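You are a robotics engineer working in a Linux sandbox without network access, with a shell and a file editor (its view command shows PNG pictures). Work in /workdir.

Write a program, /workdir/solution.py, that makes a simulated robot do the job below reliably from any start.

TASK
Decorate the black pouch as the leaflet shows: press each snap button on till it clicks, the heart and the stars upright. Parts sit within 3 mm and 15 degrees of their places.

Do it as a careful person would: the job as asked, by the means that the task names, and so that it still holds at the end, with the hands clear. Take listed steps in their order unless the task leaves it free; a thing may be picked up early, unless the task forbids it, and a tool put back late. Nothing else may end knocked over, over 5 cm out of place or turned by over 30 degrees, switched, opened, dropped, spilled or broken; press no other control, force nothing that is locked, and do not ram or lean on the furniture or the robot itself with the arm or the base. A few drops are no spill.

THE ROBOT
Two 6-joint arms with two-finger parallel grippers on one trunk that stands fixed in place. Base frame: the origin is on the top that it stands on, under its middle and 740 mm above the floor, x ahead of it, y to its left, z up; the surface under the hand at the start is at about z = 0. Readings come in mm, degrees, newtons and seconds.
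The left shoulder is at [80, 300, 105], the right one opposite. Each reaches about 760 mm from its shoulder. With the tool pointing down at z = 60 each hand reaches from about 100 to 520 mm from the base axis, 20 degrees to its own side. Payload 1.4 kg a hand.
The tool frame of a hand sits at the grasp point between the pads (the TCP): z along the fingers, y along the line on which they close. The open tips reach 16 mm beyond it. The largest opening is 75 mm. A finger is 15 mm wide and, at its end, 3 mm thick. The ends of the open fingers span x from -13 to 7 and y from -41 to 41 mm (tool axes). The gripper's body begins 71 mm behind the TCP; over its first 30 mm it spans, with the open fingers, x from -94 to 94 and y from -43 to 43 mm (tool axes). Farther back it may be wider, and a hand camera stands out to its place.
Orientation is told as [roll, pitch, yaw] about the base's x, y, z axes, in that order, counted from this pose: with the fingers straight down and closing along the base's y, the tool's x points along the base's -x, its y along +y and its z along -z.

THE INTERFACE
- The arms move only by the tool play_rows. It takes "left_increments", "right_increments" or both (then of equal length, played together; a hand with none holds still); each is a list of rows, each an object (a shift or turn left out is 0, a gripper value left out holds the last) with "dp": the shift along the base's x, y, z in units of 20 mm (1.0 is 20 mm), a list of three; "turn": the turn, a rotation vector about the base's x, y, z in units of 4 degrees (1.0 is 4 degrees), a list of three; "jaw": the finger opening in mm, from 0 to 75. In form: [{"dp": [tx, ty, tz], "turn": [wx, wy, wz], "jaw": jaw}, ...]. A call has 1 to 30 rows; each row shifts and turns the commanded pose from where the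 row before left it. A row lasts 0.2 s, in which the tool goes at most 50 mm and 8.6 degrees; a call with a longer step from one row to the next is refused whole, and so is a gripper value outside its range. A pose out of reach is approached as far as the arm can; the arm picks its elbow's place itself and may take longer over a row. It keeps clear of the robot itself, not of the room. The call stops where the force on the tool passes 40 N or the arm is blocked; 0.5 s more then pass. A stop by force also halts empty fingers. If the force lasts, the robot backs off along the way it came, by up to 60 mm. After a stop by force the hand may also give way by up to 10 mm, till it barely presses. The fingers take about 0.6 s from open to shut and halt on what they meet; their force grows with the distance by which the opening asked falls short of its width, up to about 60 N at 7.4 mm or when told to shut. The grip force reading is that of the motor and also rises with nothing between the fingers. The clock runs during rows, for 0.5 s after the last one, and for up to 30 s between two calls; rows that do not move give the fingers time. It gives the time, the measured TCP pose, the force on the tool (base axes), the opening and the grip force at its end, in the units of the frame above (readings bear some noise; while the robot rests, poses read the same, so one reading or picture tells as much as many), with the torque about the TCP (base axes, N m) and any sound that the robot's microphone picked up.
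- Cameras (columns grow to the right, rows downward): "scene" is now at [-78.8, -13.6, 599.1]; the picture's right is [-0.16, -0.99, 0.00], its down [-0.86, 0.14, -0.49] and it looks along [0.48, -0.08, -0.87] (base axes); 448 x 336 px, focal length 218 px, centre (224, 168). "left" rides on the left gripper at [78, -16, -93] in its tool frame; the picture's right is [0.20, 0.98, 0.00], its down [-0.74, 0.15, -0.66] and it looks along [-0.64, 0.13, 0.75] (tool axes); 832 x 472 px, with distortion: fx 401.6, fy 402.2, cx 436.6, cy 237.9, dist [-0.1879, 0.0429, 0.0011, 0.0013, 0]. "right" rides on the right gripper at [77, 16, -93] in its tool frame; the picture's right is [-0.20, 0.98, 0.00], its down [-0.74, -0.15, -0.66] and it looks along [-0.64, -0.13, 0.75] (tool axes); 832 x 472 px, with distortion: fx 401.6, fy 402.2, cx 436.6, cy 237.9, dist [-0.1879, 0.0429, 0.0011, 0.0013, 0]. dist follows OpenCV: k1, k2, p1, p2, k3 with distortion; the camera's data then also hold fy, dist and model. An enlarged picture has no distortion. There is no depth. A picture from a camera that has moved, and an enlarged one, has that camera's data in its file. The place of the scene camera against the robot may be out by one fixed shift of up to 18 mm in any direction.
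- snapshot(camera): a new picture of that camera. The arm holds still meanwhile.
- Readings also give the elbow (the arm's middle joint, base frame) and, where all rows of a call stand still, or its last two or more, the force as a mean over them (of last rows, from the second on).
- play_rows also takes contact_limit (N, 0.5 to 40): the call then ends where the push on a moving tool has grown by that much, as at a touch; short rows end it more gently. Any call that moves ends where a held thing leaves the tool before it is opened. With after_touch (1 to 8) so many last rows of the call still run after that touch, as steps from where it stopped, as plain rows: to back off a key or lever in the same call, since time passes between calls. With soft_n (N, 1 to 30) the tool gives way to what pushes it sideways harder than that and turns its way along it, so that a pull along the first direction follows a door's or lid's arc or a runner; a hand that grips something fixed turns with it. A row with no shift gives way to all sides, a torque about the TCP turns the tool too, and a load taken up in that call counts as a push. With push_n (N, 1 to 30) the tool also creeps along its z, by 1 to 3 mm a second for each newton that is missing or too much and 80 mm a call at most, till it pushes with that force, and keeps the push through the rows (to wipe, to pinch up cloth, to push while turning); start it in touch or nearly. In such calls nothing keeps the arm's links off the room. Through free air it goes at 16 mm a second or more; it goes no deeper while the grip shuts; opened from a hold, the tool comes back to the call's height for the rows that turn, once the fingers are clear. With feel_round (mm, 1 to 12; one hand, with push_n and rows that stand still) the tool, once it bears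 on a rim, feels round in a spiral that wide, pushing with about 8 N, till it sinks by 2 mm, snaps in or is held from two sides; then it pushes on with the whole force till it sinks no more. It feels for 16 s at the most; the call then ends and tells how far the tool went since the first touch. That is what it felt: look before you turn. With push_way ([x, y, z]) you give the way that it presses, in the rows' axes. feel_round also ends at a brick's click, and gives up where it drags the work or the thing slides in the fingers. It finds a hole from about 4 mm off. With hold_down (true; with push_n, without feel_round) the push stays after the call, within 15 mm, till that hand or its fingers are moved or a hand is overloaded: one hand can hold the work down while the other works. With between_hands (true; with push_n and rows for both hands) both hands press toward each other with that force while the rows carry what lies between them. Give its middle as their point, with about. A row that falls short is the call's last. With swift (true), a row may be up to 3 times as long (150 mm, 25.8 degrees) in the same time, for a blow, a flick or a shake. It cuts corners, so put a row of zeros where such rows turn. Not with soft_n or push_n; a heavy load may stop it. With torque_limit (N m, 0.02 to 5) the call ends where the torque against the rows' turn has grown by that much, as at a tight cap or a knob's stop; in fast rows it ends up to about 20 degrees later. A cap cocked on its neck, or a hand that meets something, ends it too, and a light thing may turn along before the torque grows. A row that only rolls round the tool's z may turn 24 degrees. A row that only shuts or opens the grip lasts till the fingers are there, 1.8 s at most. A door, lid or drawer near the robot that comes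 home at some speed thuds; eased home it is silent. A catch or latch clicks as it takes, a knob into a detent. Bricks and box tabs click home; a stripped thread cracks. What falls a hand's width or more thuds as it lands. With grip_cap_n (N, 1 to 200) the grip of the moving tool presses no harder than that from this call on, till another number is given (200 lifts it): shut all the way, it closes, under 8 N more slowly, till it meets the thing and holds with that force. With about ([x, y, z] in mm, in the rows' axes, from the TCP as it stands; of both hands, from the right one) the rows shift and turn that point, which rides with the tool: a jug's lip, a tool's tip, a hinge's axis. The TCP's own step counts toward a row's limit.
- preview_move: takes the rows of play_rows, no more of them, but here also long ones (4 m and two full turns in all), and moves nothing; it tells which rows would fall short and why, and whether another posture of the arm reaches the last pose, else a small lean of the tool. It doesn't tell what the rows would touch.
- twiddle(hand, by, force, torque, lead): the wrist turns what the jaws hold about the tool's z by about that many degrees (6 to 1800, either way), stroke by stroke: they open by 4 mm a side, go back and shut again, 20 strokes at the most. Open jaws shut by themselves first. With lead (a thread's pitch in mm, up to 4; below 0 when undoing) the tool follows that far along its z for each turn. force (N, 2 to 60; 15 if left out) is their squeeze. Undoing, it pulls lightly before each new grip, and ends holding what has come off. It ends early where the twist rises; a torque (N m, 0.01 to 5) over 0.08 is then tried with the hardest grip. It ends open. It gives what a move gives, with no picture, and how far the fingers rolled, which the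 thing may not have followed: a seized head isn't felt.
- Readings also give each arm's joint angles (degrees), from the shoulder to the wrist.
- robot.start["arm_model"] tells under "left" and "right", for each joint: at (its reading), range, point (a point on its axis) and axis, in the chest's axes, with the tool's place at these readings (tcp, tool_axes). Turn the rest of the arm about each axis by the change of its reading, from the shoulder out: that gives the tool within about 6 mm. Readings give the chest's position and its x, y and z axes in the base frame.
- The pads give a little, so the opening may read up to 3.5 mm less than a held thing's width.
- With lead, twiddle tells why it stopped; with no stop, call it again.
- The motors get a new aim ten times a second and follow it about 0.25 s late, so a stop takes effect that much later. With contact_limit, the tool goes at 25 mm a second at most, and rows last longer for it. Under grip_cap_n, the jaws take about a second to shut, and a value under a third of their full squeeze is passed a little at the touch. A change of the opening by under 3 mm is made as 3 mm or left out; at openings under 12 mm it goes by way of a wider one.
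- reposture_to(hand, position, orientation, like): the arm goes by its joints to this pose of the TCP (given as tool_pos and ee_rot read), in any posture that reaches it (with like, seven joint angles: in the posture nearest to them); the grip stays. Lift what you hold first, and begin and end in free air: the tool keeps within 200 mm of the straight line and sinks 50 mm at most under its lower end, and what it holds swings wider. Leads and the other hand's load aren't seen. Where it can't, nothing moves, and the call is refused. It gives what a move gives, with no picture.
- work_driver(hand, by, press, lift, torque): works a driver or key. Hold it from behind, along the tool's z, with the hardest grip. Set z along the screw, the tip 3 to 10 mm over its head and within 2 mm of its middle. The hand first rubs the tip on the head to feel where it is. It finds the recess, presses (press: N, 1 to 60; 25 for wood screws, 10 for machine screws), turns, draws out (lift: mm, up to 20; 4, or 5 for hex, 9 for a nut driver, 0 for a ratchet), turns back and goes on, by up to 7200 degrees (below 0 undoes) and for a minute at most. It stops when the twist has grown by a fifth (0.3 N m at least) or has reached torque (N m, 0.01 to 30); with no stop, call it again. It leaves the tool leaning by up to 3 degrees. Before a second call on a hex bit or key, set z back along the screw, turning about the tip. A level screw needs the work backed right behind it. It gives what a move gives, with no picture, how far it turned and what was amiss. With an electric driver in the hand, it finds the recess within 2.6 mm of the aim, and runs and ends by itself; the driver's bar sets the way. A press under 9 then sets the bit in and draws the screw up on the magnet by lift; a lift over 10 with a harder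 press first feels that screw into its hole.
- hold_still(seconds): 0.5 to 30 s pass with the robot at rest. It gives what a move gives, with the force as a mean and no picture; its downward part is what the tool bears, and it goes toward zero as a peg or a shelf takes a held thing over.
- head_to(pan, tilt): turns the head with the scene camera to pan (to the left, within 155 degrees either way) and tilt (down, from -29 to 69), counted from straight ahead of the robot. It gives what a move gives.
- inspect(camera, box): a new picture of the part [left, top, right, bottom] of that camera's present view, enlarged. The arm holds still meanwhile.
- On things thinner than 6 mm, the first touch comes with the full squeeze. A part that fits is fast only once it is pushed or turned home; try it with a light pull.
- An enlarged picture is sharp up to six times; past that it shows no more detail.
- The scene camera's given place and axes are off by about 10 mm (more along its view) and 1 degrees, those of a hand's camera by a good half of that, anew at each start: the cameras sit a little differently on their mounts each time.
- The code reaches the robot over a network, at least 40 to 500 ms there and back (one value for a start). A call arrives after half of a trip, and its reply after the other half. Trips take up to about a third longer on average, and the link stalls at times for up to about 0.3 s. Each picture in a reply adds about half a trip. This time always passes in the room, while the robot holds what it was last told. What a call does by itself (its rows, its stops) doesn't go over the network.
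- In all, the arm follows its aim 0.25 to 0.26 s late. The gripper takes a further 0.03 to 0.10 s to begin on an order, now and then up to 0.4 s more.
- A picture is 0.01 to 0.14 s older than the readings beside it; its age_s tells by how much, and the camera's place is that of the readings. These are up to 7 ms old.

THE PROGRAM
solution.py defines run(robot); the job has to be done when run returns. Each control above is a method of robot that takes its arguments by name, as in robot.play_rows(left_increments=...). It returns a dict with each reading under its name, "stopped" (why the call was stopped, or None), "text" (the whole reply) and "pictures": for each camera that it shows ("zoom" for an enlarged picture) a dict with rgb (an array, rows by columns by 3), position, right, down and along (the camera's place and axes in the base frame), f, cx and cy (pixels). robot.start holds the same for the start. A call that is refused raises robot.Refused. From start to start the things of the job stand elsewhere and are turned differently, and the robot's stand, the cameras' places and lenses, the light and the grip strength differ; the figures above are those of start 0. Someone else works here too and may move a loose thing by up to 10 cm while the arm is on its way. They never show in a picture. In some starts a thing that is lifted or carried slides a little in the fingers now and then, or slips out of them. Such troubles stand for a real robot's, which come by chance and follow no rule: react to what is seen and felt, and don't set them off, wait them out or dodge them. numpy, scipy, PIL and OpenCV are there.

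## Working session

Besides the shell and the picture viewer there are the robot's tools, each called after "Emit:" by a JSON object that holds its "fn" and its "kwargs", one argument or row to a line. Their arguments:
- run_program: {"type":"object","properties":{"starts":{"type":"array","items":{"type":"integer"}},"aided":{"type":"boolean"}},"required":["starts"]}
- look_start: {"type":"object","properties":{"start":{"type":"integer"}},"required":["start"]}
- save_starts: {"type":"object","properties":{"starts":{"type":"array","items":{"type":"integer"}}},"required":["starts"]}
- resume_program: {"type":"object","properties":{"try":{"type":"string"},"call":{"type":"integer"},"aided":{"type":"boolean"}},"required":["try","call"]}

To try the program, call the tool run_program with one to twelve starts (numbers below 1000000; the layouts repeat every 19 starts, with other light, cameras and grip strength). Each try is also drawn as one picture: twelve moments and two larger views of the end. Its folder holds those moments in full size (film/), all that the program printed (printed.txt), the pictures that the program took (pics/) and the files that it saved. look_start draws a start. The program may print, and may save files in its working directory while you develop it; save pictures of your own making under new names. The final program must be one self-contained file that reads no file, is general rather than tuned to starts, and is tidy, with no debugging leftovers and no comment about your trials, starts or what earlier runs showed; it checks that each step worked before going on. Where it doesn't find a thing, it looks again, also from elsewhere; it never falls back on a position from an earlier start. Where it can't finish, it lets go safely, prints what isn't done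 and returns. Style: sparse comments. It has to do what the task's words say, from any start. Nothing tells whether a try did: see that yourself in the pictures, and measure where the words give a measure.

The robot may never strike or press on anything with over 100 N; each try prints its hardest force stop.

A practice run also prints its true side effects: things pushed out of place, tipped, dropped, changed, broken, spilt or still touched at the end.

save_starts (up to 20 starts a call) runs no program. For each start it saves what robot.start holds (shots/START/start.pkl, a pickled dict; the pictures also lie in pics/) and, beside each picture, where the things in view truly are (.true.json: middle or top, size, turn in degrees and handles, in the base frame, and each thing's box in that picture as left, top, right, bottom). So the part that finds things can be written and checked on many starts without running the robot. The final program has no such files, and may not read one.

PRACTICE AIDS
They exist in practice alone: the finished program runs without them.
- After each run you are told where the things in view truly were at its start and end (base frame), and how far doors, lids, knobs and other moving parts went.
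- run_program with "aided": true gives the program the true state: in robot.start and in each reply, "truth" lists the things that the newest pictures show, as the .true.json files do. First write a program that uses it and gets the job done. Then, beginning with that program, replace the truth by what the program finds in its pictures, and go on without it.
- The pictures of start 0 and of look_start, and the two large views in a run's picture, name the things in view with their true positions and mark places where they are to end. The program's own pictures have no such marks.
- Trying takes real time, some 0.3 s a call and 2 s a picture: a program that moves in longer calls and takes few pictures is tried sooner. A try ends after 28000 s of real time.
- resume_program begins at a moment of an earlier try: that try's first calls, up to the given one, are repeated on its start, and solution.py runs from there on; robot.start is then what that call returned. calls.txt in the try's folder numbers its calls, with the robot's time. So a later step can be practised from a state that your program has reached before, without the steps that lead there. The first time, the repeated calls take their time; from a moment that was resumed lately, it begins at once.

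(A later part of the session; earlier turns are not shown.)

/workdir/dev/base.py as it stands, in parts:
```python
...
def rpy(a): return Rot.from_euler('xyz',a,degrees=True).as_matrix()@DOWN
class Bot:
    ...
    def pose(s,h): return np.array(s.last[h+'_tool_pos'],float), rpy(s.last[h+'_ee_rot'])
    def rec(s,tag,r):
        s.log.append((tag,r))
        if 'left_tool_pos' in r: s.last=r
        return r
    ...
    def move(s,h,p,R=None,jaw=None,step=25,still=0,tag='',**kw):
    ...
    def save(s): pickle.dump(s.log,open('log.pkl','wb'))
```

```bash
cd /workdir; cat >> dev/base.py <<'E'
def proj(p,P):
    d=np.atleast_2d(P)-p['position']; x=d@p['right']/(d@p['along']); y=d@p['down']/(d@p['along'])
    if 'dist' in p:
        k1,k2,p1,p2,k3=p['dist']; r2=x*x+y*y; g=1+k1*r2+k2*r2*r2
        x,y=x*g+2*p1*x*y+p2*(r2+2*x*x), y*g+p1*(r2+2*y*y)+2*p2*x*y
    return np.c_[p['cx']+p['f']*x,p['cy']+p.get('fy',p['f'])*y]
def look(b,cam,P,w,tag=''):
    p=b.rec(tag+' snap',b.r.snapshot(camera=cam))['pictures'][cam]
    u,v=proj(p,P)[0]; H,W=p['rgb'].shape[:2]; hh=w*H/W
    u=np.clip(u,w,W-w); v=np.clip(v,hh,H-hh)
    return b.rec(tag,b.r.inspect(camera=cam,box=[int(u-w),int(v-hh),int(u+w),int(v+hh)]))['pictures']['zoom']
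E
cat > dev/e2.py <<'E'
def run(robot):
    b=Bot(robot); h='right'
    b.move('left',[260,100,100],rpy([0,-45,-90]),tag='obs')
    for yaw in (0,90):
        for jaw in (75,20,0):
            b.move(h,[260,-60,70],rpy([0,0,yaw]),jaw=jaw,still=3,tag='pose')
            look(b,'left',b.pose(h)[0]+[0,0,15],130,f'f{yaw}_{jaw}')
            if yaw==0: look(b,'right',b.pose(h)[0]+[0,0,-10],140,f'own{jaw}')
    b.save()
E
cat dev/base.py dev/e2.py > solution.py
```

```text
(no output)
```

Emit:
{"fn": "run_program", "kwargs": {
  "starts": [5]
}}

```text
start 5: the program ran to its end; ended at 20 s after 25 calls; force stops 0; side effects: none; picture: runs/007_start5/film.png
truly, at the start (base frame, mm): leather pouch middle [305.0, -40.0, 7.0], turned -90.0 degrees; round snap button middle [180.0, 17.0, 8.0], turned 18.0 degrees; star snap button middle [411.0, -7.0, 6.0], turned 50.0 degrees; round snap button middle [411.0, -58.0, 8.0], turned 132.0 degrees; round snap button middle [210.0, 279.0, 8.0], turned 152.0 degrees; round snap button middle [81.0, 111.0, 8.0], turned 132.0 degrees; round snap button middle [416.0, -150.0, 8.0], turned 22.0 degrees; round snap button middle [209.0, -152.0, 8.0], turned 116.0 degrees; heart snap button middle [423.0, -228.0, 7.0], turned 61.0 degrees; star snap button middle [83.0, -134.0, 6.0], turned 127.0 degrees; round snap button middle [161.0, -33.0, 8.0], turned -36.0 degrees; spare snap button middle [318.0, -260.0, 17.0], turned -90.0 degrees; spare snap button middle [318.0, 224.0, 17.0], turned -90.0 degrees; button board middle [295.0, -260.0, 6.0], turned -90.0 degrees; button board middle [295.0, 180.0, 6.0], turned -90.0 degrees; leaflet middle [567.0, -14.0, 133.0], turned -90.0 degrees
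truly, at the end (base frame, mm): leather pouch middle [305.0, -40.0, 7.0], turned -90.0 degrees; round snap button middle [180.0, 17.0, 8.0], turned 18.0 degrees; star snap button middle [411.0, -7.0, 6.0], turned 50.0 degrees; round snap button middle [411.0, -58.0, 8.0], turned 132.0 degrees; round snap button middle [210.0, 279.0, 8.0], turned 152.0 degrees; round snap button middle [81.0, 111.0, 8.0], turned 132.0 degrees; round snap button middle [416.0, -150.0, 8.0], turned 22.0 degrees; round snap button middle [209.0, -152.0, 8.0], turned 116.0 degrees; heart snap button middle [423.0, -228.0, 7.0], turned 61.0 degrees; star snap button middle [83.0, -134.0, 6.0], turned 127.0 degrees; round snap button middle [161.0, -33.0, 8.0], turned -36.0 degrees; button board middle [295.0, 180.0, 6.0], turned -90.0 degrees; spare snap button middle [318.0, 224.0, 17.0], turned -90.0 degrees; button board middle [295.0, -260.0, 6.0], turned -90.0 degrees; spare snap button middle [318.0, -260.0, 17.0], turned -90.0 degrees; leaflet middle [567.0, -14.0, 133.0], turned -90.0 degrees
obs t 3.2 cmd [260. 100. 100.] pos [261.1, 100.4, 100.6] rot [-0.6, -44.6, -89.2] F [-0.3, 1.0, 0.6] gap 74.9 0.0 stop None []
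pose t 6.8 cmd [260. -60.  70.] pos [257.1, -62.2, 70.7] rot [-0.1, 0.5, 0.2] F [-1.3, -1.2, -0.3] gap 74.9 0.0 stop None []
pose t 9.3 cmd [260. -60.  70.] pos [258.3, -61.0, 71.0] rot [0.2, 0.2, -0.1] F [-0.3, 0.6, 0.1] gap 20.4 0.1 stop None []
pose t 11.6 cmd [260. -60.  70.] pos [258.2, -61.0, 70.7] rot [0.1, 0.2, 0.0] F [-0.4, -1.3, -0.6] gap 0.0 36.8 stop None []
pose t 16.1 cmd [260. -60.  70.] pos [260.4, -61.5, 69.3] rot [0.1, 0.1, 89.7] F [-0.7, -0.7, -0.4] gap 74.9 0.1 stop None []
pose t 18.0 cmd [260. -60.  70.] pos [260.6, -61.4, 69.5] rot [0.1, 0.0, 89.7] F [0.1, -0.4, 0.3] gap 20.4 0.1 stop None []
pose t 19.9 cmd [260. -60.  70.] pos [260.4, -61.4, 69.5] rot [0.2, 0.1, 90.0] F [-0.4, -0.1, -0.7] gap 0.0 35.1 stop None []
```

```bash
cd /workdir; cat > dev/mont.py <<'E'
import sys,glob
from PIL import Image, ImageDraw
def mont(files,out,cols=2,w=832):
    ims=[Image.open(f).convert('RGB') for f in files]
    ims=[i.resize((w,int(i.height*w/i.width)),Image.LANCZOS) if i.width!=w else i for i in ims]
    h=max(i.height for i in ims)
    W=Image.new('RGB',(w*cols,h*((len(ims)+cols-1)//cols)))
    for k,(i,f) in enumerate(zip(ims,files)):
        ImageDraw.Draw(i).text((3,3),f.split('/')[-1][:-4],fill=(255,0,0))
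        W.paste(i,(w*(k%cols),h*(k//cols)))
    W.save(out)
if __name__=='__main__':
    mont(sys.argv[4:],sys.argv[1],int(sys.argv[2]),int(sys.argv[3]))
E
python3 dev/mont.py pics/a.png 3 600 runs/007*/pics/*zoom.png
```

```text
(no output)
```

View /workdir/pics/a.png

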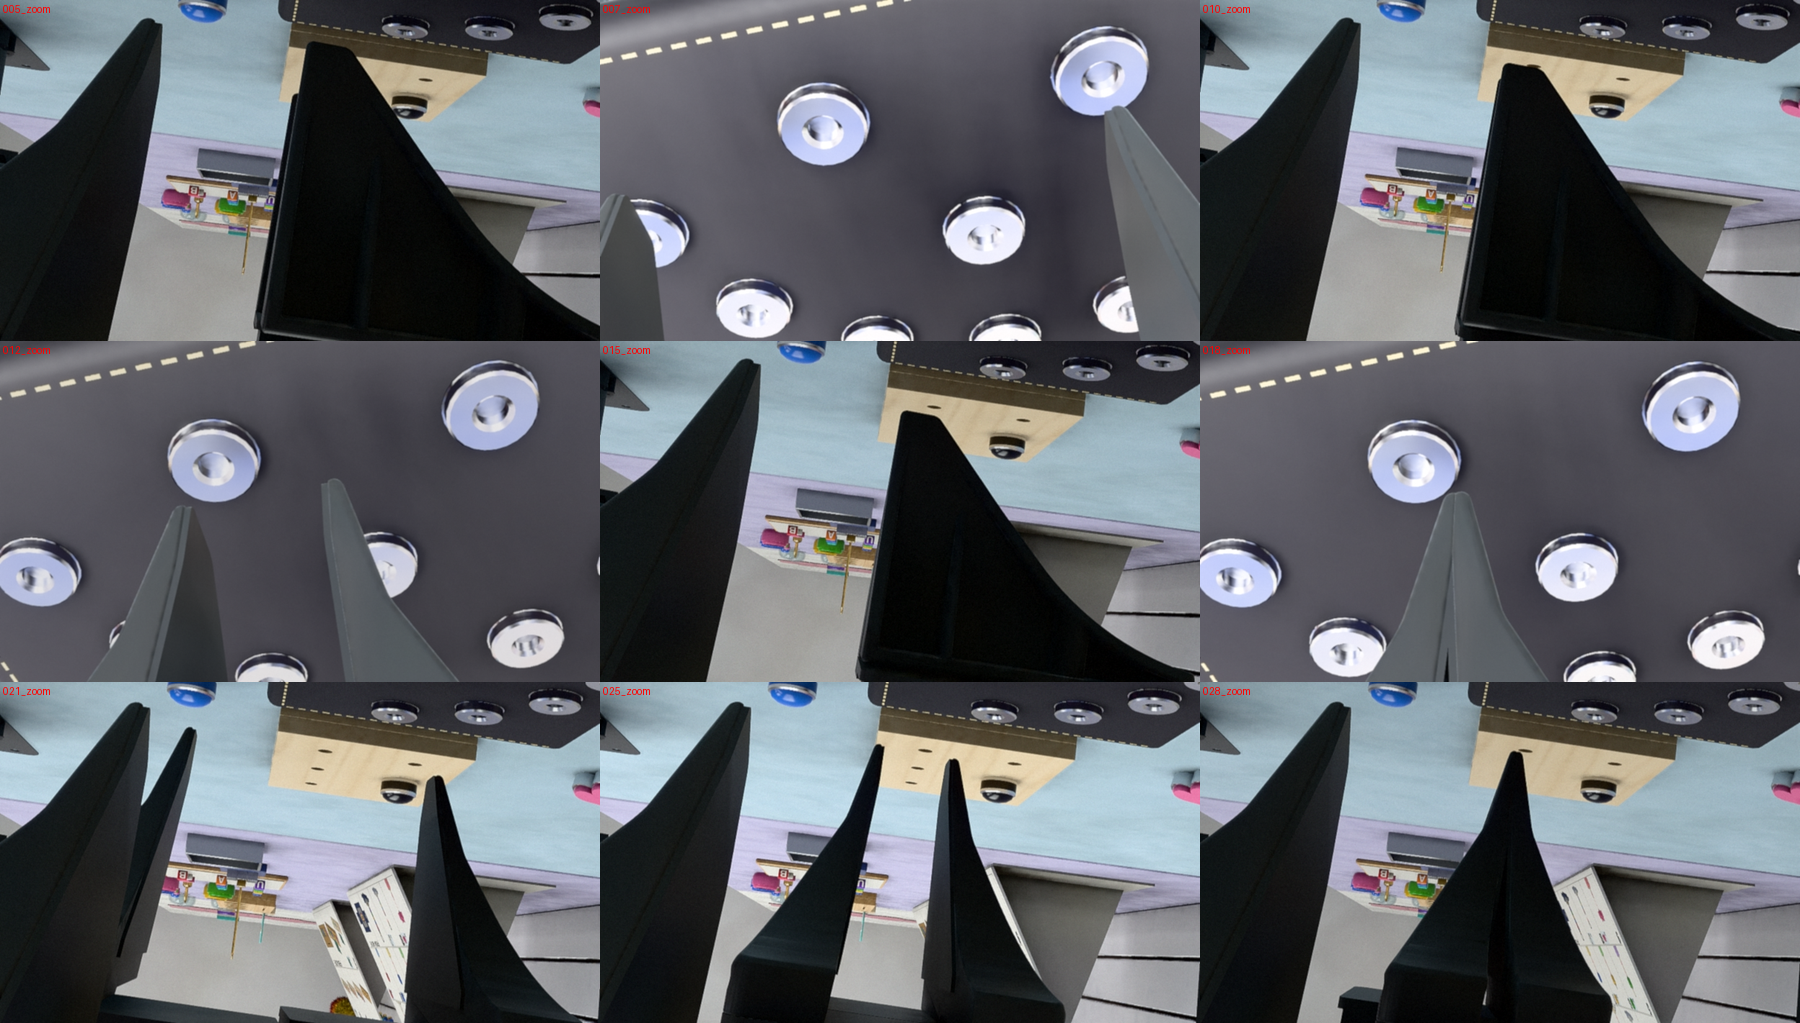

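```bash
cd /workdir; cat > dev/t1.py <<'E'
import sys; sys.path.insert(0,'dev')
from base import *
import json
def load(f):
    p={k:(np.array(v) if isinstance(v,list) else v) for k,v in json.load(open(f+'.json')).items()}
    p['rgb']=cv2.imread(f+'.png')[...,::-1].copy(); return p
def ray(p,uv):
    uv=np.atleast_2d(uv).astype(float)
    K=np.array([[p['f'],0,p['cx']],[0,p.get('fy',p['f']),p['cy']],[0,0,1]])
    xy=cv2.undistortPointsIter(uv[:,None],K,np.array(p.get('dist',[0.]*5)),None,None,(3,50,1e-9))[:,0]
    return xy[:,:1]*p['right']+xy[:,1:]*p['down']+p['along']
def onz(p,uv,z):
    d=ray(p,uv); return p['position']+d*((z-p['position'][2])/d[:,2:])
if __name__=='__main__':
    p=load('runs/005_start5/pics/010_zoom')
    uv=np.array([(152,405),(208,319),(299,262),(408,242),(518,263),(611,320),(672,406),(410,357),(315,466),(511,466),(68,198),(745,200),(784,570),(44,570)])/2
    P=onz(p,uv,14); print(P); print(P-P[7])
E
python3 dev/t1.py
```

```text
[[ 278.81   49.28   14.  ]
 [ 308.33   33.89   14.  ]
 [ 328.59    7.26   14.  ]
 [ 335.82  -25.34   14.  ]
 [ 328.18  -57.96   14.  ]
 [ 307.88  -84.42   14.  ]
 [ 278.36 -100.15   14.  ]
 [ 295.08  -25.18   14.  ]
 [ 258.57    2.41   14.  ]
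 [ 258.53  -53.1    14.  ]
 [ 352.13   77.31   14.  ]
 [ 351.22 -127.61   14.  ]
 [ 225.36 -127.2    14.  ]
 [ 225.53   77.23   14.  ]]
[[ -16.27   74.46    0.  ]
 [  13.25   59.06    0.  ]
 [  33.51   32.44    0.  ]
 [  40.74   -0.16    0.  ]
 [  33.1   -32.78    0.  ]
 [  12.81  -59.24    0.  ]
 [ -16.72  -74.98    0.  ]
 [   0.      0.      0.  ]
 [ -36.51   27.58    0.  ]
 [ -36.55  -27.92    0.  ]
 [  57.05  102.49    0.  ]
 [  56.14 -102.43    0.  ]
 [ -69.72 -102.02    0.  ]
 [ -69.55  102.41    0.  ]]
```

View /workdir/runs/007_start5/pics/012_zoom.png

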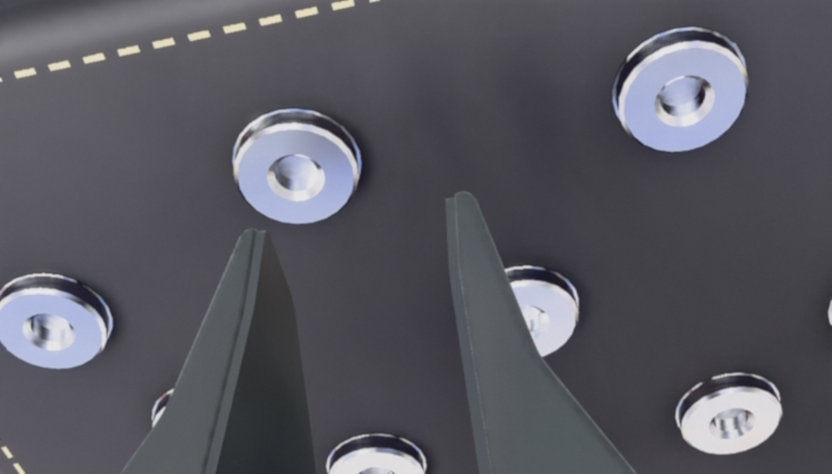

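```bash
cd /workdir
cat > dev/e3.py <<'E'
def run(robot):
    b=Bot(robot)
    c=np.array([t for t in robot.start['truth'] if t['name']=='leather pouch'][0]['centre'])
    rng=np.random.default_rng(1)
    b.show=lambda *a:None
    for h,sg in(('right',-1),('left',1)):
        home=b.cmd[h]
        az=np.degrees(np.arctan2(c[1]-sg*300,c[0]-60))
        for k in range(12):
            yaw=az+[0,0,-80,-40,40,80,0,0,-60,60,0,0][k]; z=[110,60,70,70,70,70,45,45,50,50,90,60][k]
            d=np.array([np.cos(np.radians(yaw)),np.sin(np.radians(yaw)),0])
            p=c+d*(z*.35+5)+rng.uniform(-15,15,3); p[2]=z
            b.move(h,p,rpy([0,0,yaw]),jaw=75 if k!=11 else 20,still=1,tag='mv')
            b.rec('view',robot.snapshot(camera=h))
        b.move(h,b.cmd[h][0]+[0,0,50]); b.move(h,*home)
    b.save()
E
cat dev/base.py dev/e3.py > solution.py
```

```text
(no output)
```

Emit:
{"fn": "run_program", "kwargs": {
  "starts": [5,10],
  "aided": true
}}

```text
start 5: the program ran to its end; ended at 69 s after 52 calls; force stops 0; side effects: none; picture: runs/008_start5/film.png
truly, at the start (base frame, mm): leather pouch middle [305.0, -40.0, 7.0], turned -90.0 degrees; round snap button middle [180.0, 17.0, 8.0], turned 18.0 degrees; star snap button middle [411.0, -7.0, 6.0], turned 50.0 degrees; round snap button middle [411.0, -58.0, 8.0], turned 132.0 degrees; round snap button middle [210.0, 279.0, 8.0], turned 152.0 degrees; round snap button middle [81.0, 111.0, 8.0], turned 132.0 degrees; round snap button middle [416.0, -150.0, 8.0], turned 22.0 degrees; round snap button middle [209.0, -152.0, 8.0], turned 116.0 degrees; heart snap button middle [423.0, -228.0, 7.0], turned 61.0 degrees; star snap button middle [83.0, -134.0, 6.0], turned 127.0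 degrees; round snap button middle [161.0, -33.0, 8.0], turned -36.0 degrees; spare snap button middle [318.0, -260.0, 17.0], turned -90.0 degrees; spare snap button middle [318.0, 224.0, 17.0], turned -90.0 degrees; button board middle [295.0, -260.0, 6.0], turned -90.0 degrees; button board middle [295.0, 180.0, 6.0], turned -90.0 degrees; leaflet middle [567.0, -14.0, 133.0], turned -90.0 degrees
truly, at the end (base frame, mm): leather pouch middle [305.0, -40.0, 7.0], turned -90.0 degrees; round snap button middle [180.0, 17.0, 8.0], turned 18.0 degrees; star snap button middle [411.0, -7.0, 6.0], turned 50.0 degrees; round snap button middle [411.0, -58.0, 8.0], turned 132.0 degrees; round snap button middle [210.0, 279.0, 8.0], turned 152.0 degrees; round snap button middle [81.0, 111.0, 8.0], turned 132.0 degrees; round snap button middle [416.0, -150.0, 8.0], turned 22.0 degrees; round snap button middle [209.0, -152.0, 8.0], turned 116.0 degrees; heart snap button middle [423.0, -228.0, 7.0], turned 61.0 degrees; star snap button middle [83.0, -134.0, 6.0], turned 127.0 degrees; round snap button middle [161.0, -33.0, 8.0], turned -36.0 degrees; spare snap button middle [318.0, -260.0, 17.0], turned -90.0 degrees; button board middle [295.0, -260.0, 6.0], turned -90.0 degrees; spare snap button middle [318.0, 224.0, 17.0], turned -90.0 degrees; button board middle [295.0, 180.0, 6.0], turned -90.0 degrees; leaflet middle [567.0, -14.0, 133.0], turned -90.0 degrees

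start 10: the program ran to its end; ended at 78 s after 52 calls; force stops 0; side effects: none; picture: runs/008_start10/film.png
truly, at the start (base frame, mm): leather pouch middle [328.0, -41.0, 7.0], turned 180.0 degrees; round snap button middle [264.0, 67.0, 8.0], turned 20.0 degrees; star snap button middle [166.0, -20.0, 6.0], turned -131.0 degrees; round snap button middle [334.0, 292.0, 8.0], turned -145.0 degrees; round snap button middle [403.0, 112.0, 8.0], turned -152.0 degrees; round snap button middle [424.0, 223.0, 8.0], turned -19.0 degrees; round snap button middle [154.0, 54.0, 8.0], turned -154.0 degrees; round snap button middle [398.0, -325.0, 8.0], turned -41.0 degrees; heart snap button middle [369.0, -144.0, 7.0], turned -123.0 degrees; star snap button middle [275.0, -148.0, 6.0], turned -8.0 degrees; round snap button middle [149.0, -191.0, 8.0], turned 165.0 degrees; spare snap button middle [318.0, -260.0, 17.0], turned -90.0 degrees; spare snap button middle [318.0, 224.0, 17.0], turned -90.0 degrees; button board middle [295.0, -260.0, 6.0], turned -90.0 degrees; button board middle [295.0, 180.0, 6.0], turned -90.0 degrees; suede tassel middle [649.0, -370.0, 305.0], turned -96.0 degrees
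truly, at the end (base frame, mm): leather pouch middle [328.0, -41.0, 7.0], turned 180.0 degrees; round snap button middle [264.0, 67.0, 8.0], turned 20.0 degrees; star snap button middle [166.0, -20.0, 6.0], turned -131.0 degrees; round snap button middle [334.0, 292.0, 8.0], turned -145.0 degrees; round snap button middle [403.0, 112.0, 8.0], turned -152.0 degrees; round snap button middle [424.0, 223.0, 8.0], turned -19.0 degrees; round snap button middle [154.0, 54.0, 8.0], turned -154.0 degrees; round snap button middle [398.0, -325.0, 8.0], turned -41.0 degrees; heart snap button middle [369.0, -144.0, 7.0], turned -123.0 degrees; star snap button middle [275.0, -148.0, 6.0], turned -8.0 degrees; round snap button middle [149.0, -191.0, 8.0], turned 165.0 degrees; spare snap button middle [318.0, -260.0, 17.0], turned -90.0 degrees; button board middle [295.0, -260.0, 6.0], turned -90.0 degrees; spare snap button middle [318.0, 224.0, 17.0], turned -90.0 degrees; button board middle [295.0, 180.0, 6.0], turned -90.0 degrees; suede tassel middle [649.0, -370.0, 305.0], turned -96.0 degrees
```

```bash
cd /workdir; ls runs; python3 dev/mont.py pics/a.png 4 480 $(ls runs/*start10/pics/*_{right,left}.png | grep -v /000 | sed -n '1~2p')
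```

```text
002_start1
003_start5
004_start5
005_start5
006_start5
007_start5
008_start10
008_start5
```

View /workdir/pics/a.png

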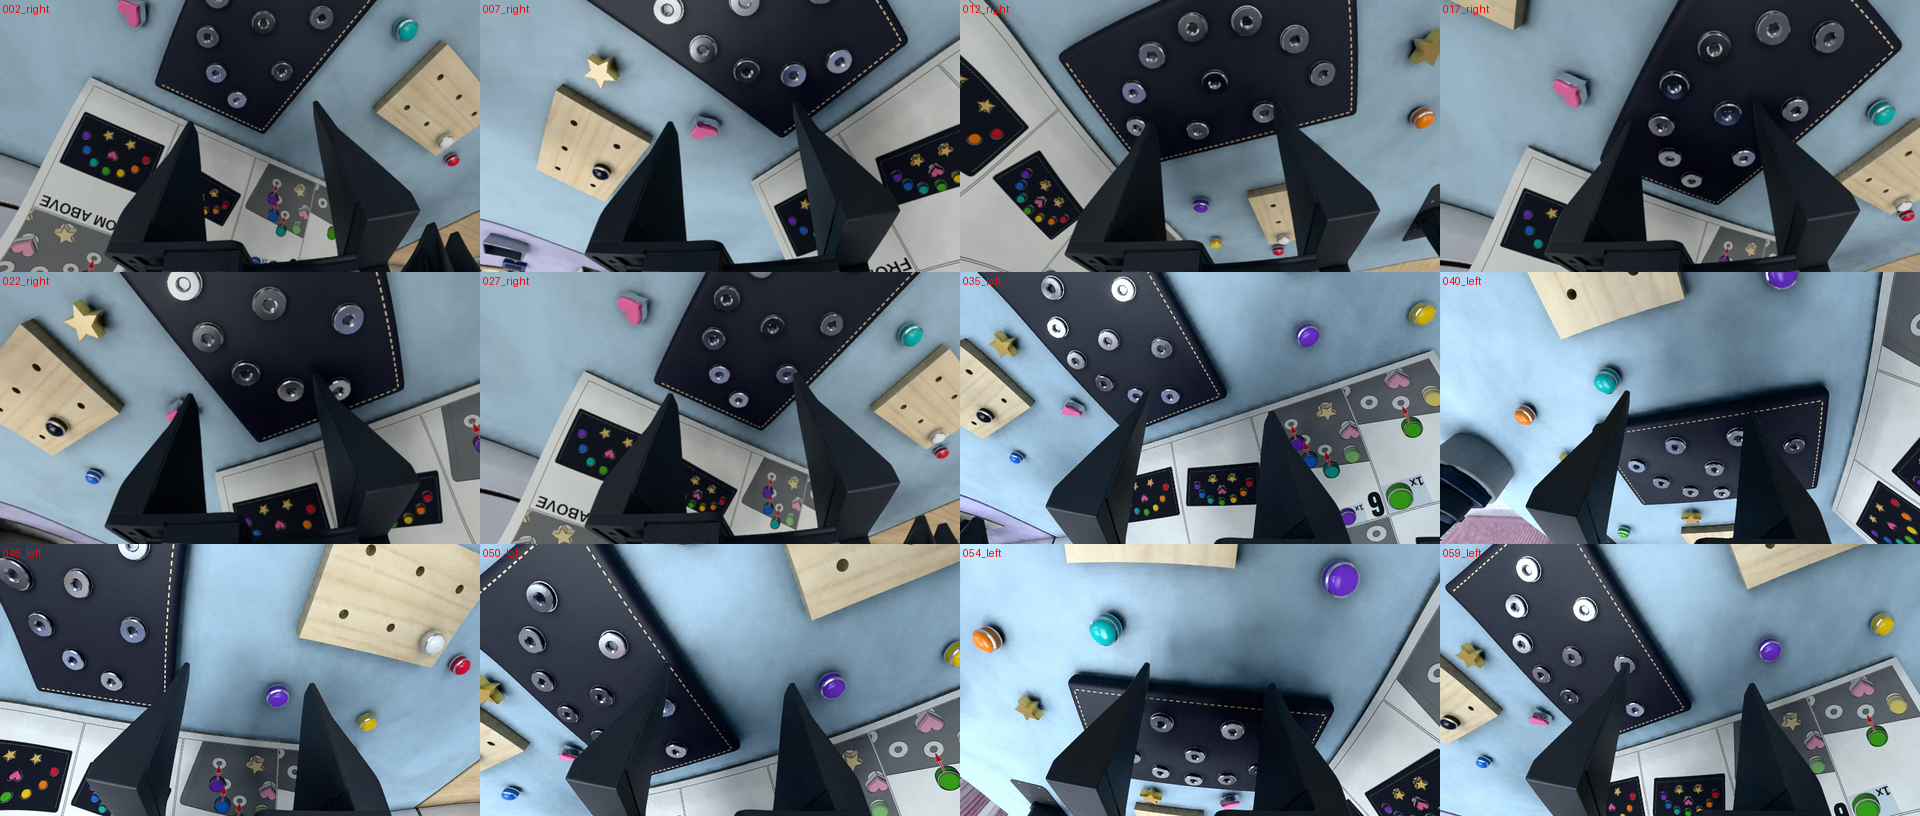

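```bash
cd /workdir; python3 -c "
import pickle
for s in (5,10):
  L=pickle.load(open(f'runs/008_start{s}/log.pkl','rb'))
  for t,r in L:
    if t=='mv':
        h='left' if L.index((t,r))>25 else 'right' if 0 else None
" 2>/dev/null; python3 -c "
import pickle
for s in (5,10):
  L=pickle.load(open(f'runs/008_start{s}/log.pkl','rb'))
  for i,(t,r) in enumerate(L):
    if t=='mv' and i>25:
        h='left'
        ex=[l for l in r['text'].split('\n') if not l.startswith(('left_','right_','time','chest','head'))]
        print(r[h+'_tool_pos'],r[h+'_ee_rot'],r[h+'_joint angles'],r['stopped'],str(ex)[:330])
"
```

```text
[333.5, 4.5, 110.8] [-0.4, -0.5, -42.3] [46.6, 42.2, 0.0, 49.9, 87.4, 89.7, 4.3] None ['left hand out of reach, approached as far as the arm can: row 13 (row 13: joint 4 at its end (1 is at the shoulder); short by 11.0 mm and 2.0 degrees)', "left joints allow a turn about the tool's z of: [120.0, -110.0]"]
[323.0, 23.1, 57.6] [-0.2, 0.5, -42.6] [46.0, 36.3, 0.0, 72.0, 72.1, 89.8, 3.4] None ["left joints allow a turn about the tool's z of: [120.0, -120.0]"]
[303.8, 13.3, 68.1] [-0.6, 0.3, -122.1] [55.8, 28.1, 0.0, 82.5, 70.2, 90.0, -66.3] None ["left joints allow a turn about the tool's z of: [50.0, -190.0]"]
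[319.1, 11.3, 70.3] [0.1, -0.4, -82.9] [51.4, 34.9, 0.0, 71.2, 73.5, 89.9, -31.5] None ["left joints allow a turn about the tool's z of: [80.0, -150.0]"]
[339.5, 44.7, 67.6] [0.1, 0.4, -3.0] [38.5, 32.9, 0.0, 75.2, 72.3, 89.8, 35.5] None ["left joints allow a turn about the tool's z of: [160.0, -80.0]"]
[356.5, 44.2, 67.7] [0.2, 0.1, 37.0] [34.7, 30.4, 0.0, 79.1, 70.9, 89.9, 71.7] None ["left joints allow a turn about the tool's z of: [200.0, -40.0]"]
[324.6, 13.1, 46.4] [-0.1, 0.0, -42.1] [46.7, 38.1, 0.0, 71.5, 70.3, 89.9, 4.6] None ["left joints allow a turn about the tool's z of: [120.0, -110.0]"]
[344.9, 35.5, 42.6] [-0.1, 0.2, -42.3] [42.8, 38.2, 0.0, 72.4, 69.7, 89.9, 0.5] None ["left joints allow a turn about the tool's z of: [120.0, -120.0]"]
[306.2, 7.0, 47.7] [-0.6, 0.3, -102.4] [54.7, 33.1, 0.0, 79.3, 68.2, 89.8, -47.6] None ["left joints allow a turn about the tool's z of: [70.0, -170.0]"]
[349.2, 53.8, 47.6] [0.2, 0.2, 16.8] [35.1, 31.5, 0.0, 82.0, 66.8, 89.9, 51.9] None ["left joints allow a turn about the tool's z of: [180.0, -60.0]"]
[335.7, 17.2, 89.8] [-0.3, -0.4, -42.1] [45.3, 38.8, 0.0, 60.5, 80.3, 89.8, 3.2] None ["left joints allow a turn about the tool's z of: [120.0, -120.0]"]
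[349.8, 10.5, 61.7] [-0.2, -0.1, -42.6] [44.7, 43.3, 0.0, 59.4, 77.2, 89.8, 2.1] None ["left joints allow a turn about the tool's z of: [120.0, -120.0]"]
[373.2, 12.5, 106.5] [-0.7, -5.2, -37.6] [42.0, 42.9, 0.0, 49.1, 82.7, 89.7, 4.4] None ['left hand out of reach, approached as far as the arm can: row 12 (row 12: joint 4 at its end (1 is at the shoulder); short by 8.0 mm and 1.0 degrees)', "left joints allow a turn about the tool's z of: [120.0, -110.0]"]
[345.5, 43.9, 53.9] [-0.2, 0.8, -37.8] [41.3, 37.2, 0.0, 71.5, 72.1, 89.7, 3.6] None ["left joints allow a turn about the tool's z of: [120.0, -120.0]"]
[326.3, 32.1, 64.5] [-0.6, 0.3, -117.5] [51.3, 28.5, 0.0, 82.7, 69.5, 90.0, -66.2] None ["left joints allow a turn about the tool's z of: [50.0, -190.0]"]
[342.3, 28.5, 65.3] [0.1, -0.1, -78.4] [47.2, 36.2, 0.0, 70.4, 73.3, 90.0, -31.2] None ["left joints allow a turn about the tool's z of: [80.0, -150.0]"]
[360.7, 61.5, 64.0] [0.0, 0.2, 1.9] [34.4, 34.1, 0.0, 74.2, 71.9, 89.9, 36.3] None ["left joints allow a turn about the tool's z of: [160.0, -80.0]"]
[378.0, 62.8, 63.9] [0.1, 0.1, 41.7] [30.6, 31.3, 0.0, 78.5, 70.3, 90.0, 72.3] None ["left joints allow a turn about the tool's z of: [200.0, -40.0]"]
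[347.2, 32.4, 41.6] [-0.2, 0.1, -37.2] [42.3, 39.0, 0.0, 71.3, 69.8, 89.8, 5.1] None ["left joints allow a turn about the tool's z of: [120.0, -110.0]"]
[365.4, 54.2, 40.6] [-0.2, 0.1, -37.6] [38.6, 38.9, 0.0, 71.5, 69.6, 89.8, 1.0] None ["left joints allow a turn about the tool's z of: [120.0, -120.0]"]
[328.9, 25.6, 42.2] [-0.7, 0.3, -97.5] [50.3, 33.9, 0.0, 79.5, 67.4, 89.8, -47.2] None ["left joints allow a turn about the tool's z of: [70.0, -170.0]"]
[371.0, 74.6, 44.0] [0.1, 0.2, 21.8] [30.7, 32.4, 0.0, 81.3, 66.4, 89.9, 52.4] None ["left joints allow a turn about the tool's z of: [180.0, -60.0]"]
[357.5, 36.3, 84.9] [-0.3, -0.3, -37.1] [41.1, 39.6, 0.0, 60.4, 79.7, 89.8, 3.9] None ["left joints allow a turn about the tool's z of: [120.0, -120.0]"]
[372.0, 29.5, 57.3] [-0.1, 0.0, -37.8] [40.6, 44.4, 0.0, 58.5, 77.1, 89.9, 2.8] None ["left joints allow a turn about the tool's z of: [120.0, -120.0]"]
```

```bash
cd /workdir
cat > dev/e4.py <<'E'
def go(b,h,p,R,**kw):
    b.cmd[h]=b.pose(h); return b.move(h,p,R,**kw)
def run(robot):
    b=Bot(robot); h='right'
    b.show=lambda *a:None
    T=robot.start['truth']
    def near(x,y): return np.array(min(T,key=lambda t:np.hypot(t['centre'][0]-x,t['centre'][1]-y))['centre'])
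    for P in (near(209,-152),near(83,-134),near(423,-228)):
        az=np.degrees(np.arctan2(P[1]+300,P[0]-60))
        for dy,pit in ((0,0),(-80,0),(0,-35)):
            R=rpy([0,pit,az+dy]); 
            d=np.array([np.cos(np.radians(az+dy)),np.sin(np.radians(az+dy)),0])
            p=P+[0,0,45]-d*5 if pit==0 else P+[0,0,30]-d*50
            go(b,h,b.pose(h)[0]*[1,1,0]+[0,0,80],None); go(b,h,p*[1,1,0]+[0,0,80],R,jaw=60); go(b,h,p,R,still=1)
            look(b,h,P,75,'btn')
    go(b,h,b.pose(h)[0]*[1,1,0]+[0,0,80],None)
    for pit in (0,-35):
        R=rpy([0,pit,45]); P=np.array([275,-68,14.])
        go(b,h,[260+pit,-80+pit,70],R); go(b,h,[260+pit,-80+pit,45],R); look(b,h,P,75,'sock')
    b.save()
E
cat dev/base.py dev/e4.py > solution.py
```

```text
(no output)
```

Emit:
{"fn": "run_program", "kwargs": {
  "starts": [5],
  "aided": true
}}

```text
start 5: the program ran to its end; ended at 40 s after 54 calls; force stops 0; side effects: none; picture: runs/009_start5/film.png
truly, at the start (base frame, mm): leather pouch middle [305.0, -40.0, 7.0], turned -90.0 degrees; round snap button middle [180.0, 17.0, 8.0], turned 18.0 degrees; star snap button middle [411.0, -7.0, 6.0], turned 50.0 degrees; round snap button middle [411.0, -58.0, 8.0], turned 132.0 degrees; round snap button middle [210.0, 279.0, 8.0], turned 152.0 degrees; round snap button middle [81.0, 111.0, 8.0], turned 132.0 degrees; round snap button middle [416.0, -150.0, 8.0], turned 22.0 degrees; round snap button middle [209.0, -152.0, 8.0], turned 116.0 degrees; heart snap button middle [423.0, -228.0, 7.0], turned 61.0 degrees; star snap button middle [83.0, -134.0, 6.0], turned 127.0 degrees; round snap button middle [161.0, -33.0, 8.0], turned -36.0 degrees; spare snap button middle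 [318.0, -260.0, 17.0], turned -90.0 degrees; spare snap button middle [318.0, 224.0, 17.0], turned -90.0 degrees; button board middle [295.0, -260.0, 6.0], turned -90.0 degrees; button board middle [295.0, 180.0, 6.0], turned -90.0 degrees; leaflet middle [567.0, -14.0, 133.0], turned -90.0 degrees
truly, at the end (base frame, mm): leather pouch middle [305.0, -40.0, 7.0], turned -90.0 degrees; round snap button middle [180.0, 17.0, 8.0], turned 18.0 degrees; star snap button middle [411.0, -7.0, 6.0], turned 50.0 degrees; round snap button middle [411.0, -58.0, 8.0], turned 132.0 degrees; round snap button middle [210.0, 279.0, 8.0], turned 152.0 degrees; round snap button middle [81.0, 111.0, 8.0], turned 132.0 degrees; round snap button middle [416.0, -150.0, 8.0], turned 22.0 degrees; round snap button middle [209.0, -152.0, 8.0], turned 116.0 degrees; heart snap button middle [423.0, -228.0, 7.0], turned 61.0 degrees; star snap button middle [83.0, -134.0, 6.0], turned 127.0 degrees; round snap button middle [161.0, -33.0, 8.0], turned -36.0 degrees; spare snap button middle [318.0, 224.0, 17.0], turned -90.0 degrees; button board middle [295.0, 180.0, 6.0], turned -90.0 degrees; button board middle [295.0, -260.0, 6.0], turned -90.0 degrees; spare snap button middle [318.0, -260.0, 17.0], turned -90.0 degrees; leaflet middle [567.0, -14.0, 133.0], turned -90.0 degrees
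```

```bash
cd /workdir; python3 dev/mont.py pics/a.png 3 640 runs/009*/pics/*zoom.png
```

```text
(no output)
```

View /workdir/pics/a.png

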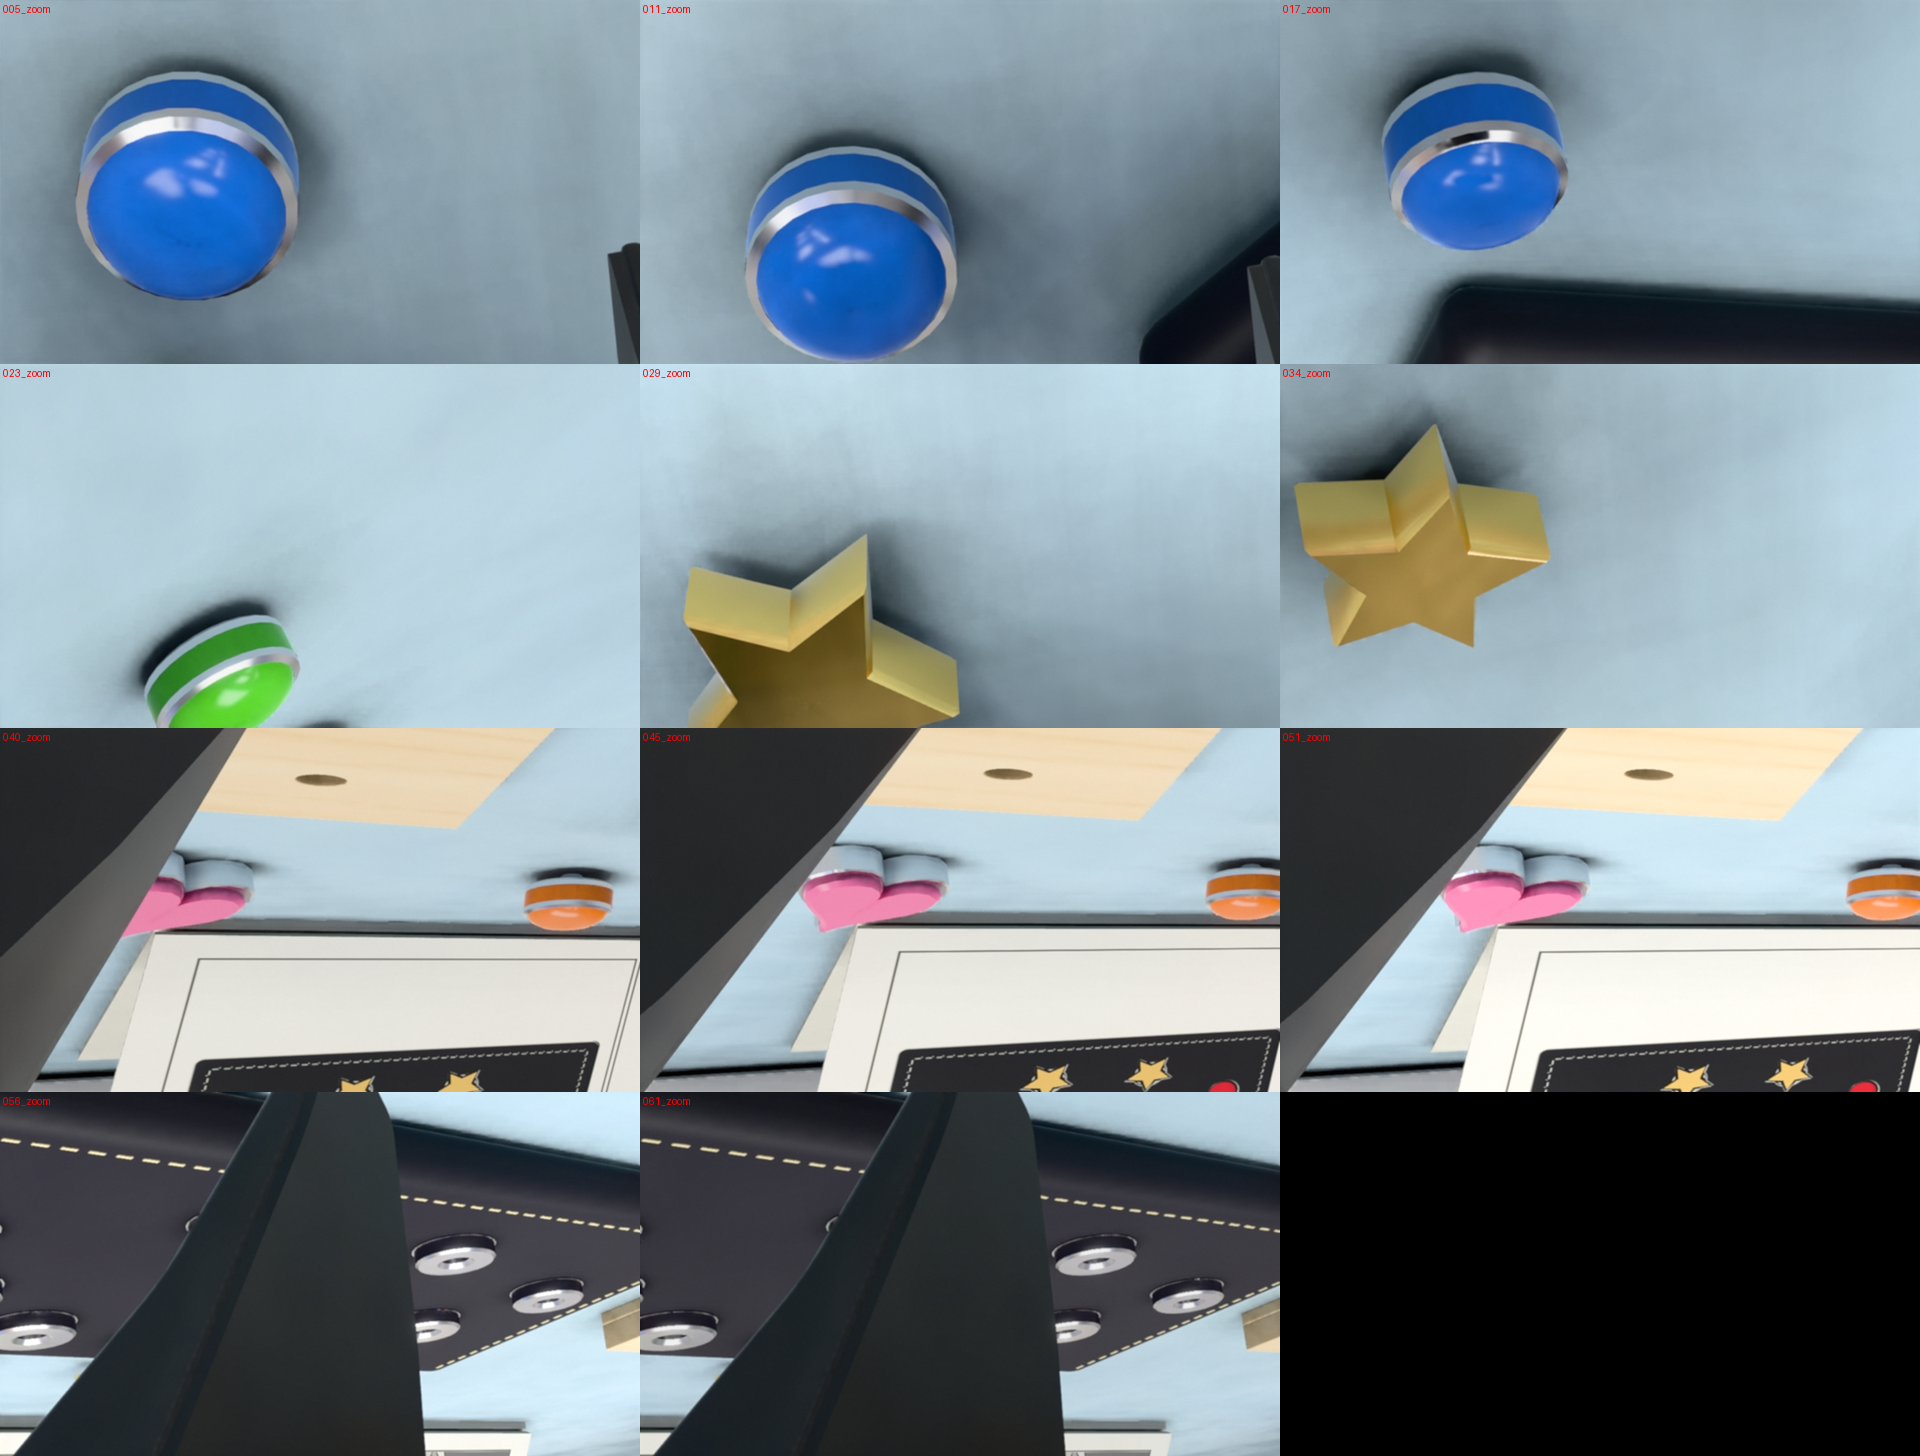

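```bash
cd /workdir; python3 -c "
import pickle
L=pickle.load(open('runs/009_start5/log.pkl','rb'))
for i,(t,r) in enumerate(L):
    if 'time' in r and i>13:
        h='right'
        ex=[l for l in r['text'].split('\n') if not l.startswith(('left','right_','right joints','time','chest','head'))]
        print(i,r[h+'_tool_pos'],r[h+'_ee_rot'],r[h+'_joint angles'],r['stopped'],str(ex)[:300])
" | head -24
```

```text
15 [178.9, -180.9, 81.0] [4.5, -29.3, 29.0] [44.7, -44.3, 0.0, 144.1, 50.8, 93.2, 13.7] None []
16 [178.9, -181.0, 80.9] [4.5, -29.3, 29.0] [44.7, -44.3, 0.0, 144.1, 50.8, 93.2, 13.7] None ["right hand out of reach, approached as far as the arm can: row 1 (row 1: the arm would meet the robot's body; short by 13.0 mm and 7.0 degrees)"]
17 [178.9, -181.0, 80.9] [4.5, -29.3, 29.0] [44.7, -44.3, 0.0, 144.1, 50.8, 93.2, 13.7] None ["right hand out of reach, approached as far as the arm can: row 1 (row 1: the arm would meet the robot's body; short by 14.0 mm and 7.0 degrees)"]
20 [178.9, -181.0, 80.9] [4.5, -29.3, 29.0] [44.7, -44.3, 0.0, 144.1, 50.8, 93.2, 13.7] None []
21 [79.7, -135.8, 78.0] [-0.3, -0.5, 2.3] [69.7, -20.3, 0.0, 131.8, 68.6, 90.6, 67.3] None []
22 [78.6, -131.6, 53.8] [0.3, 0.0, 2.2] [69.7, -18.8, 0.0, 136.5, 62.0, 89.9, 67.5] None []
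25 [77.2, -133.3, 76.6] [-0.2, 0.2, 2.4] [69.9, -19.8, 0.0, 132.0, 68.1, 89.9, 67.6] None []
26 [75.0, -170.7, 82.1] [6.1, -26.7, 60.4] [81.7, -52.7, 0.0, 144.9, 60.6, 93.7, 19.0] None ["right hand out of reach, approached as far as the arm can: row 9 (row 9: the arm would meet the robot's body; short by 3.0 mm and 5.0 degrees)"]
27 [75.0, -170.7, 82.2] [6.0, -26.8, 60.6] [81.8, -52.7, 0.0, 144.9, 60.6, 93.7, 18.9] None ["right hand out of reach, approached as far as the arm can: row 1 (row 1: the arm would meet the robot's body; short by 16.0 mm and 7.0 degrees)"]
30 [75.0, -170.7, 82.1] [6.0, -26.8, 60.6] [81.8, -52.7, 0.0, 144.9, 60.6, 93.7, 18.9] None []
31 [77.3, -170.8, 82.2] [5.7, -26.8, 60.7] [81.0, -52.6, 0.0, 144.9, 60.5, 93.5, 18.0] None ["right hand out of reach, approached as far as the arm can: row 1 (row 1: the arm would meet the robot's body; short by 23.0 mm and 4.0 degrees)"]
32 [77.5, -170.9, 82.2] [5.7, -26.8, 60.6] [80.9, -52.6, 0.0, 144.9, 60.5, 93.6, 18.0] None ["right hand out of reach, approached as far as the arm can: row 1 (row 1: the arm would meet the robot's body; short by 25.0 mm and 4.0 degrees)"]
35 [77.5, -170.9, 82.1] [5.7, -26.8, 60.6] [80.9, -52.6, 0.0, 144.9, 60.5, 93.6, 18.0] None []
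36 [82.5, -171.7, 82.4] [6.2, -26.7, 58.4] [77.7, -52.6, 0.0, 144.9, 60.5, 92.7, 17.3] None ["right hand out of reach, approached as far as the arm can: row 1 (row 1: the arm would meet the robot's body; short by 15.0 mm and 6.0 degrees)"]
37 [82.5, -171.6, 82.3] [6.1, -26.7, 58.4] [77.8, -52.6, 0.0, 144.9, 60.5, 92.7, 17.3] None ["right hand out of reach, approached as far as the arm can: row 1 (row 1: the arm would meet the robot's body; short by 20.0 mm and 8.0 degrees)"]
40 [82.5, -171.6, 82.3] [6.1, -26.7, 58.4] [77.8, -52.6, 0.0, 144.9, 60.5, 92.7, 17.3] None []
41 [82.5, -171.7, 82.3] [6.1, -26.7, 58.4] [77.8, -52.6, 0.0, 144.9, 60.5, 92.7, 17.3] None ["right hand out of reach, approached as far as the arm can: row 1 (row 1: the arm would meet the robot's body; short by 25.0 mm and 4.0 degrees)"]
42 [82.6, -171.7, 82.3] [6.1, -26.7, 58.4] [77.8, -52.6, 0.0, 144.9, 60.5, 92.7, 17.3] None ["right hand out of reach, approached as far as the arm can: row 1 (row 1: the arm would meet the robot's body; short by 23.0 mm and 4.0 degrees)"]
45 [82.6, -171.7, 82.2] [6.1, -26.7, 58.4] [77.8, -52.6, 0.0, 144.9, 60.5, 92.7, 17.3] None []
46 [82.6, -171.7, 82.2] [6.1, -26.7, 58.4] [77.8, -52.6, 0.0, 144.9, 60.5, 92.7, 17.3] None ["right hand out of reach, approached as far as the arm can: row 1 (row 1: the arm would meet the robot's body; short by 22.0 mm and 3.0 degrees)"]
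47 [82.6, -171.7, 82.2] [6.1, -26.7, 58.4] [77.7, -52.6, 0.0, 144.9, 60.5, 92.7, 17.3] None ["right hand out of reach, approached as far as the arm can: row 1 (row 1: the arm would meet the robot's body; short by 23.0 mm and 3.0 degrees)"]
50 [82.6, -171.7, 82.2] [6.1, -26.7, 58.4] [77.7, -52.6, 0.0, 144.9, 60.5, 92.7, 17.3] None ["right hand out of reach, approached as far as the arm can: row 1 (row 1: the arm would meet the robot's body; short by 22.0 mm and 3.0 degrees)"]
51 [82.6, -171.8, 82.1] [6.1, -26.7, 58.4] [77.7, -52.6, 0.0, 144.9, 60.5, 92.7, 17.3] None ["right hand out of reach, approached as far as the arm can: row 1 (row 1: the arm would meet the robot's body; short by 22.0 mm and 3.0 degrees)"]
```

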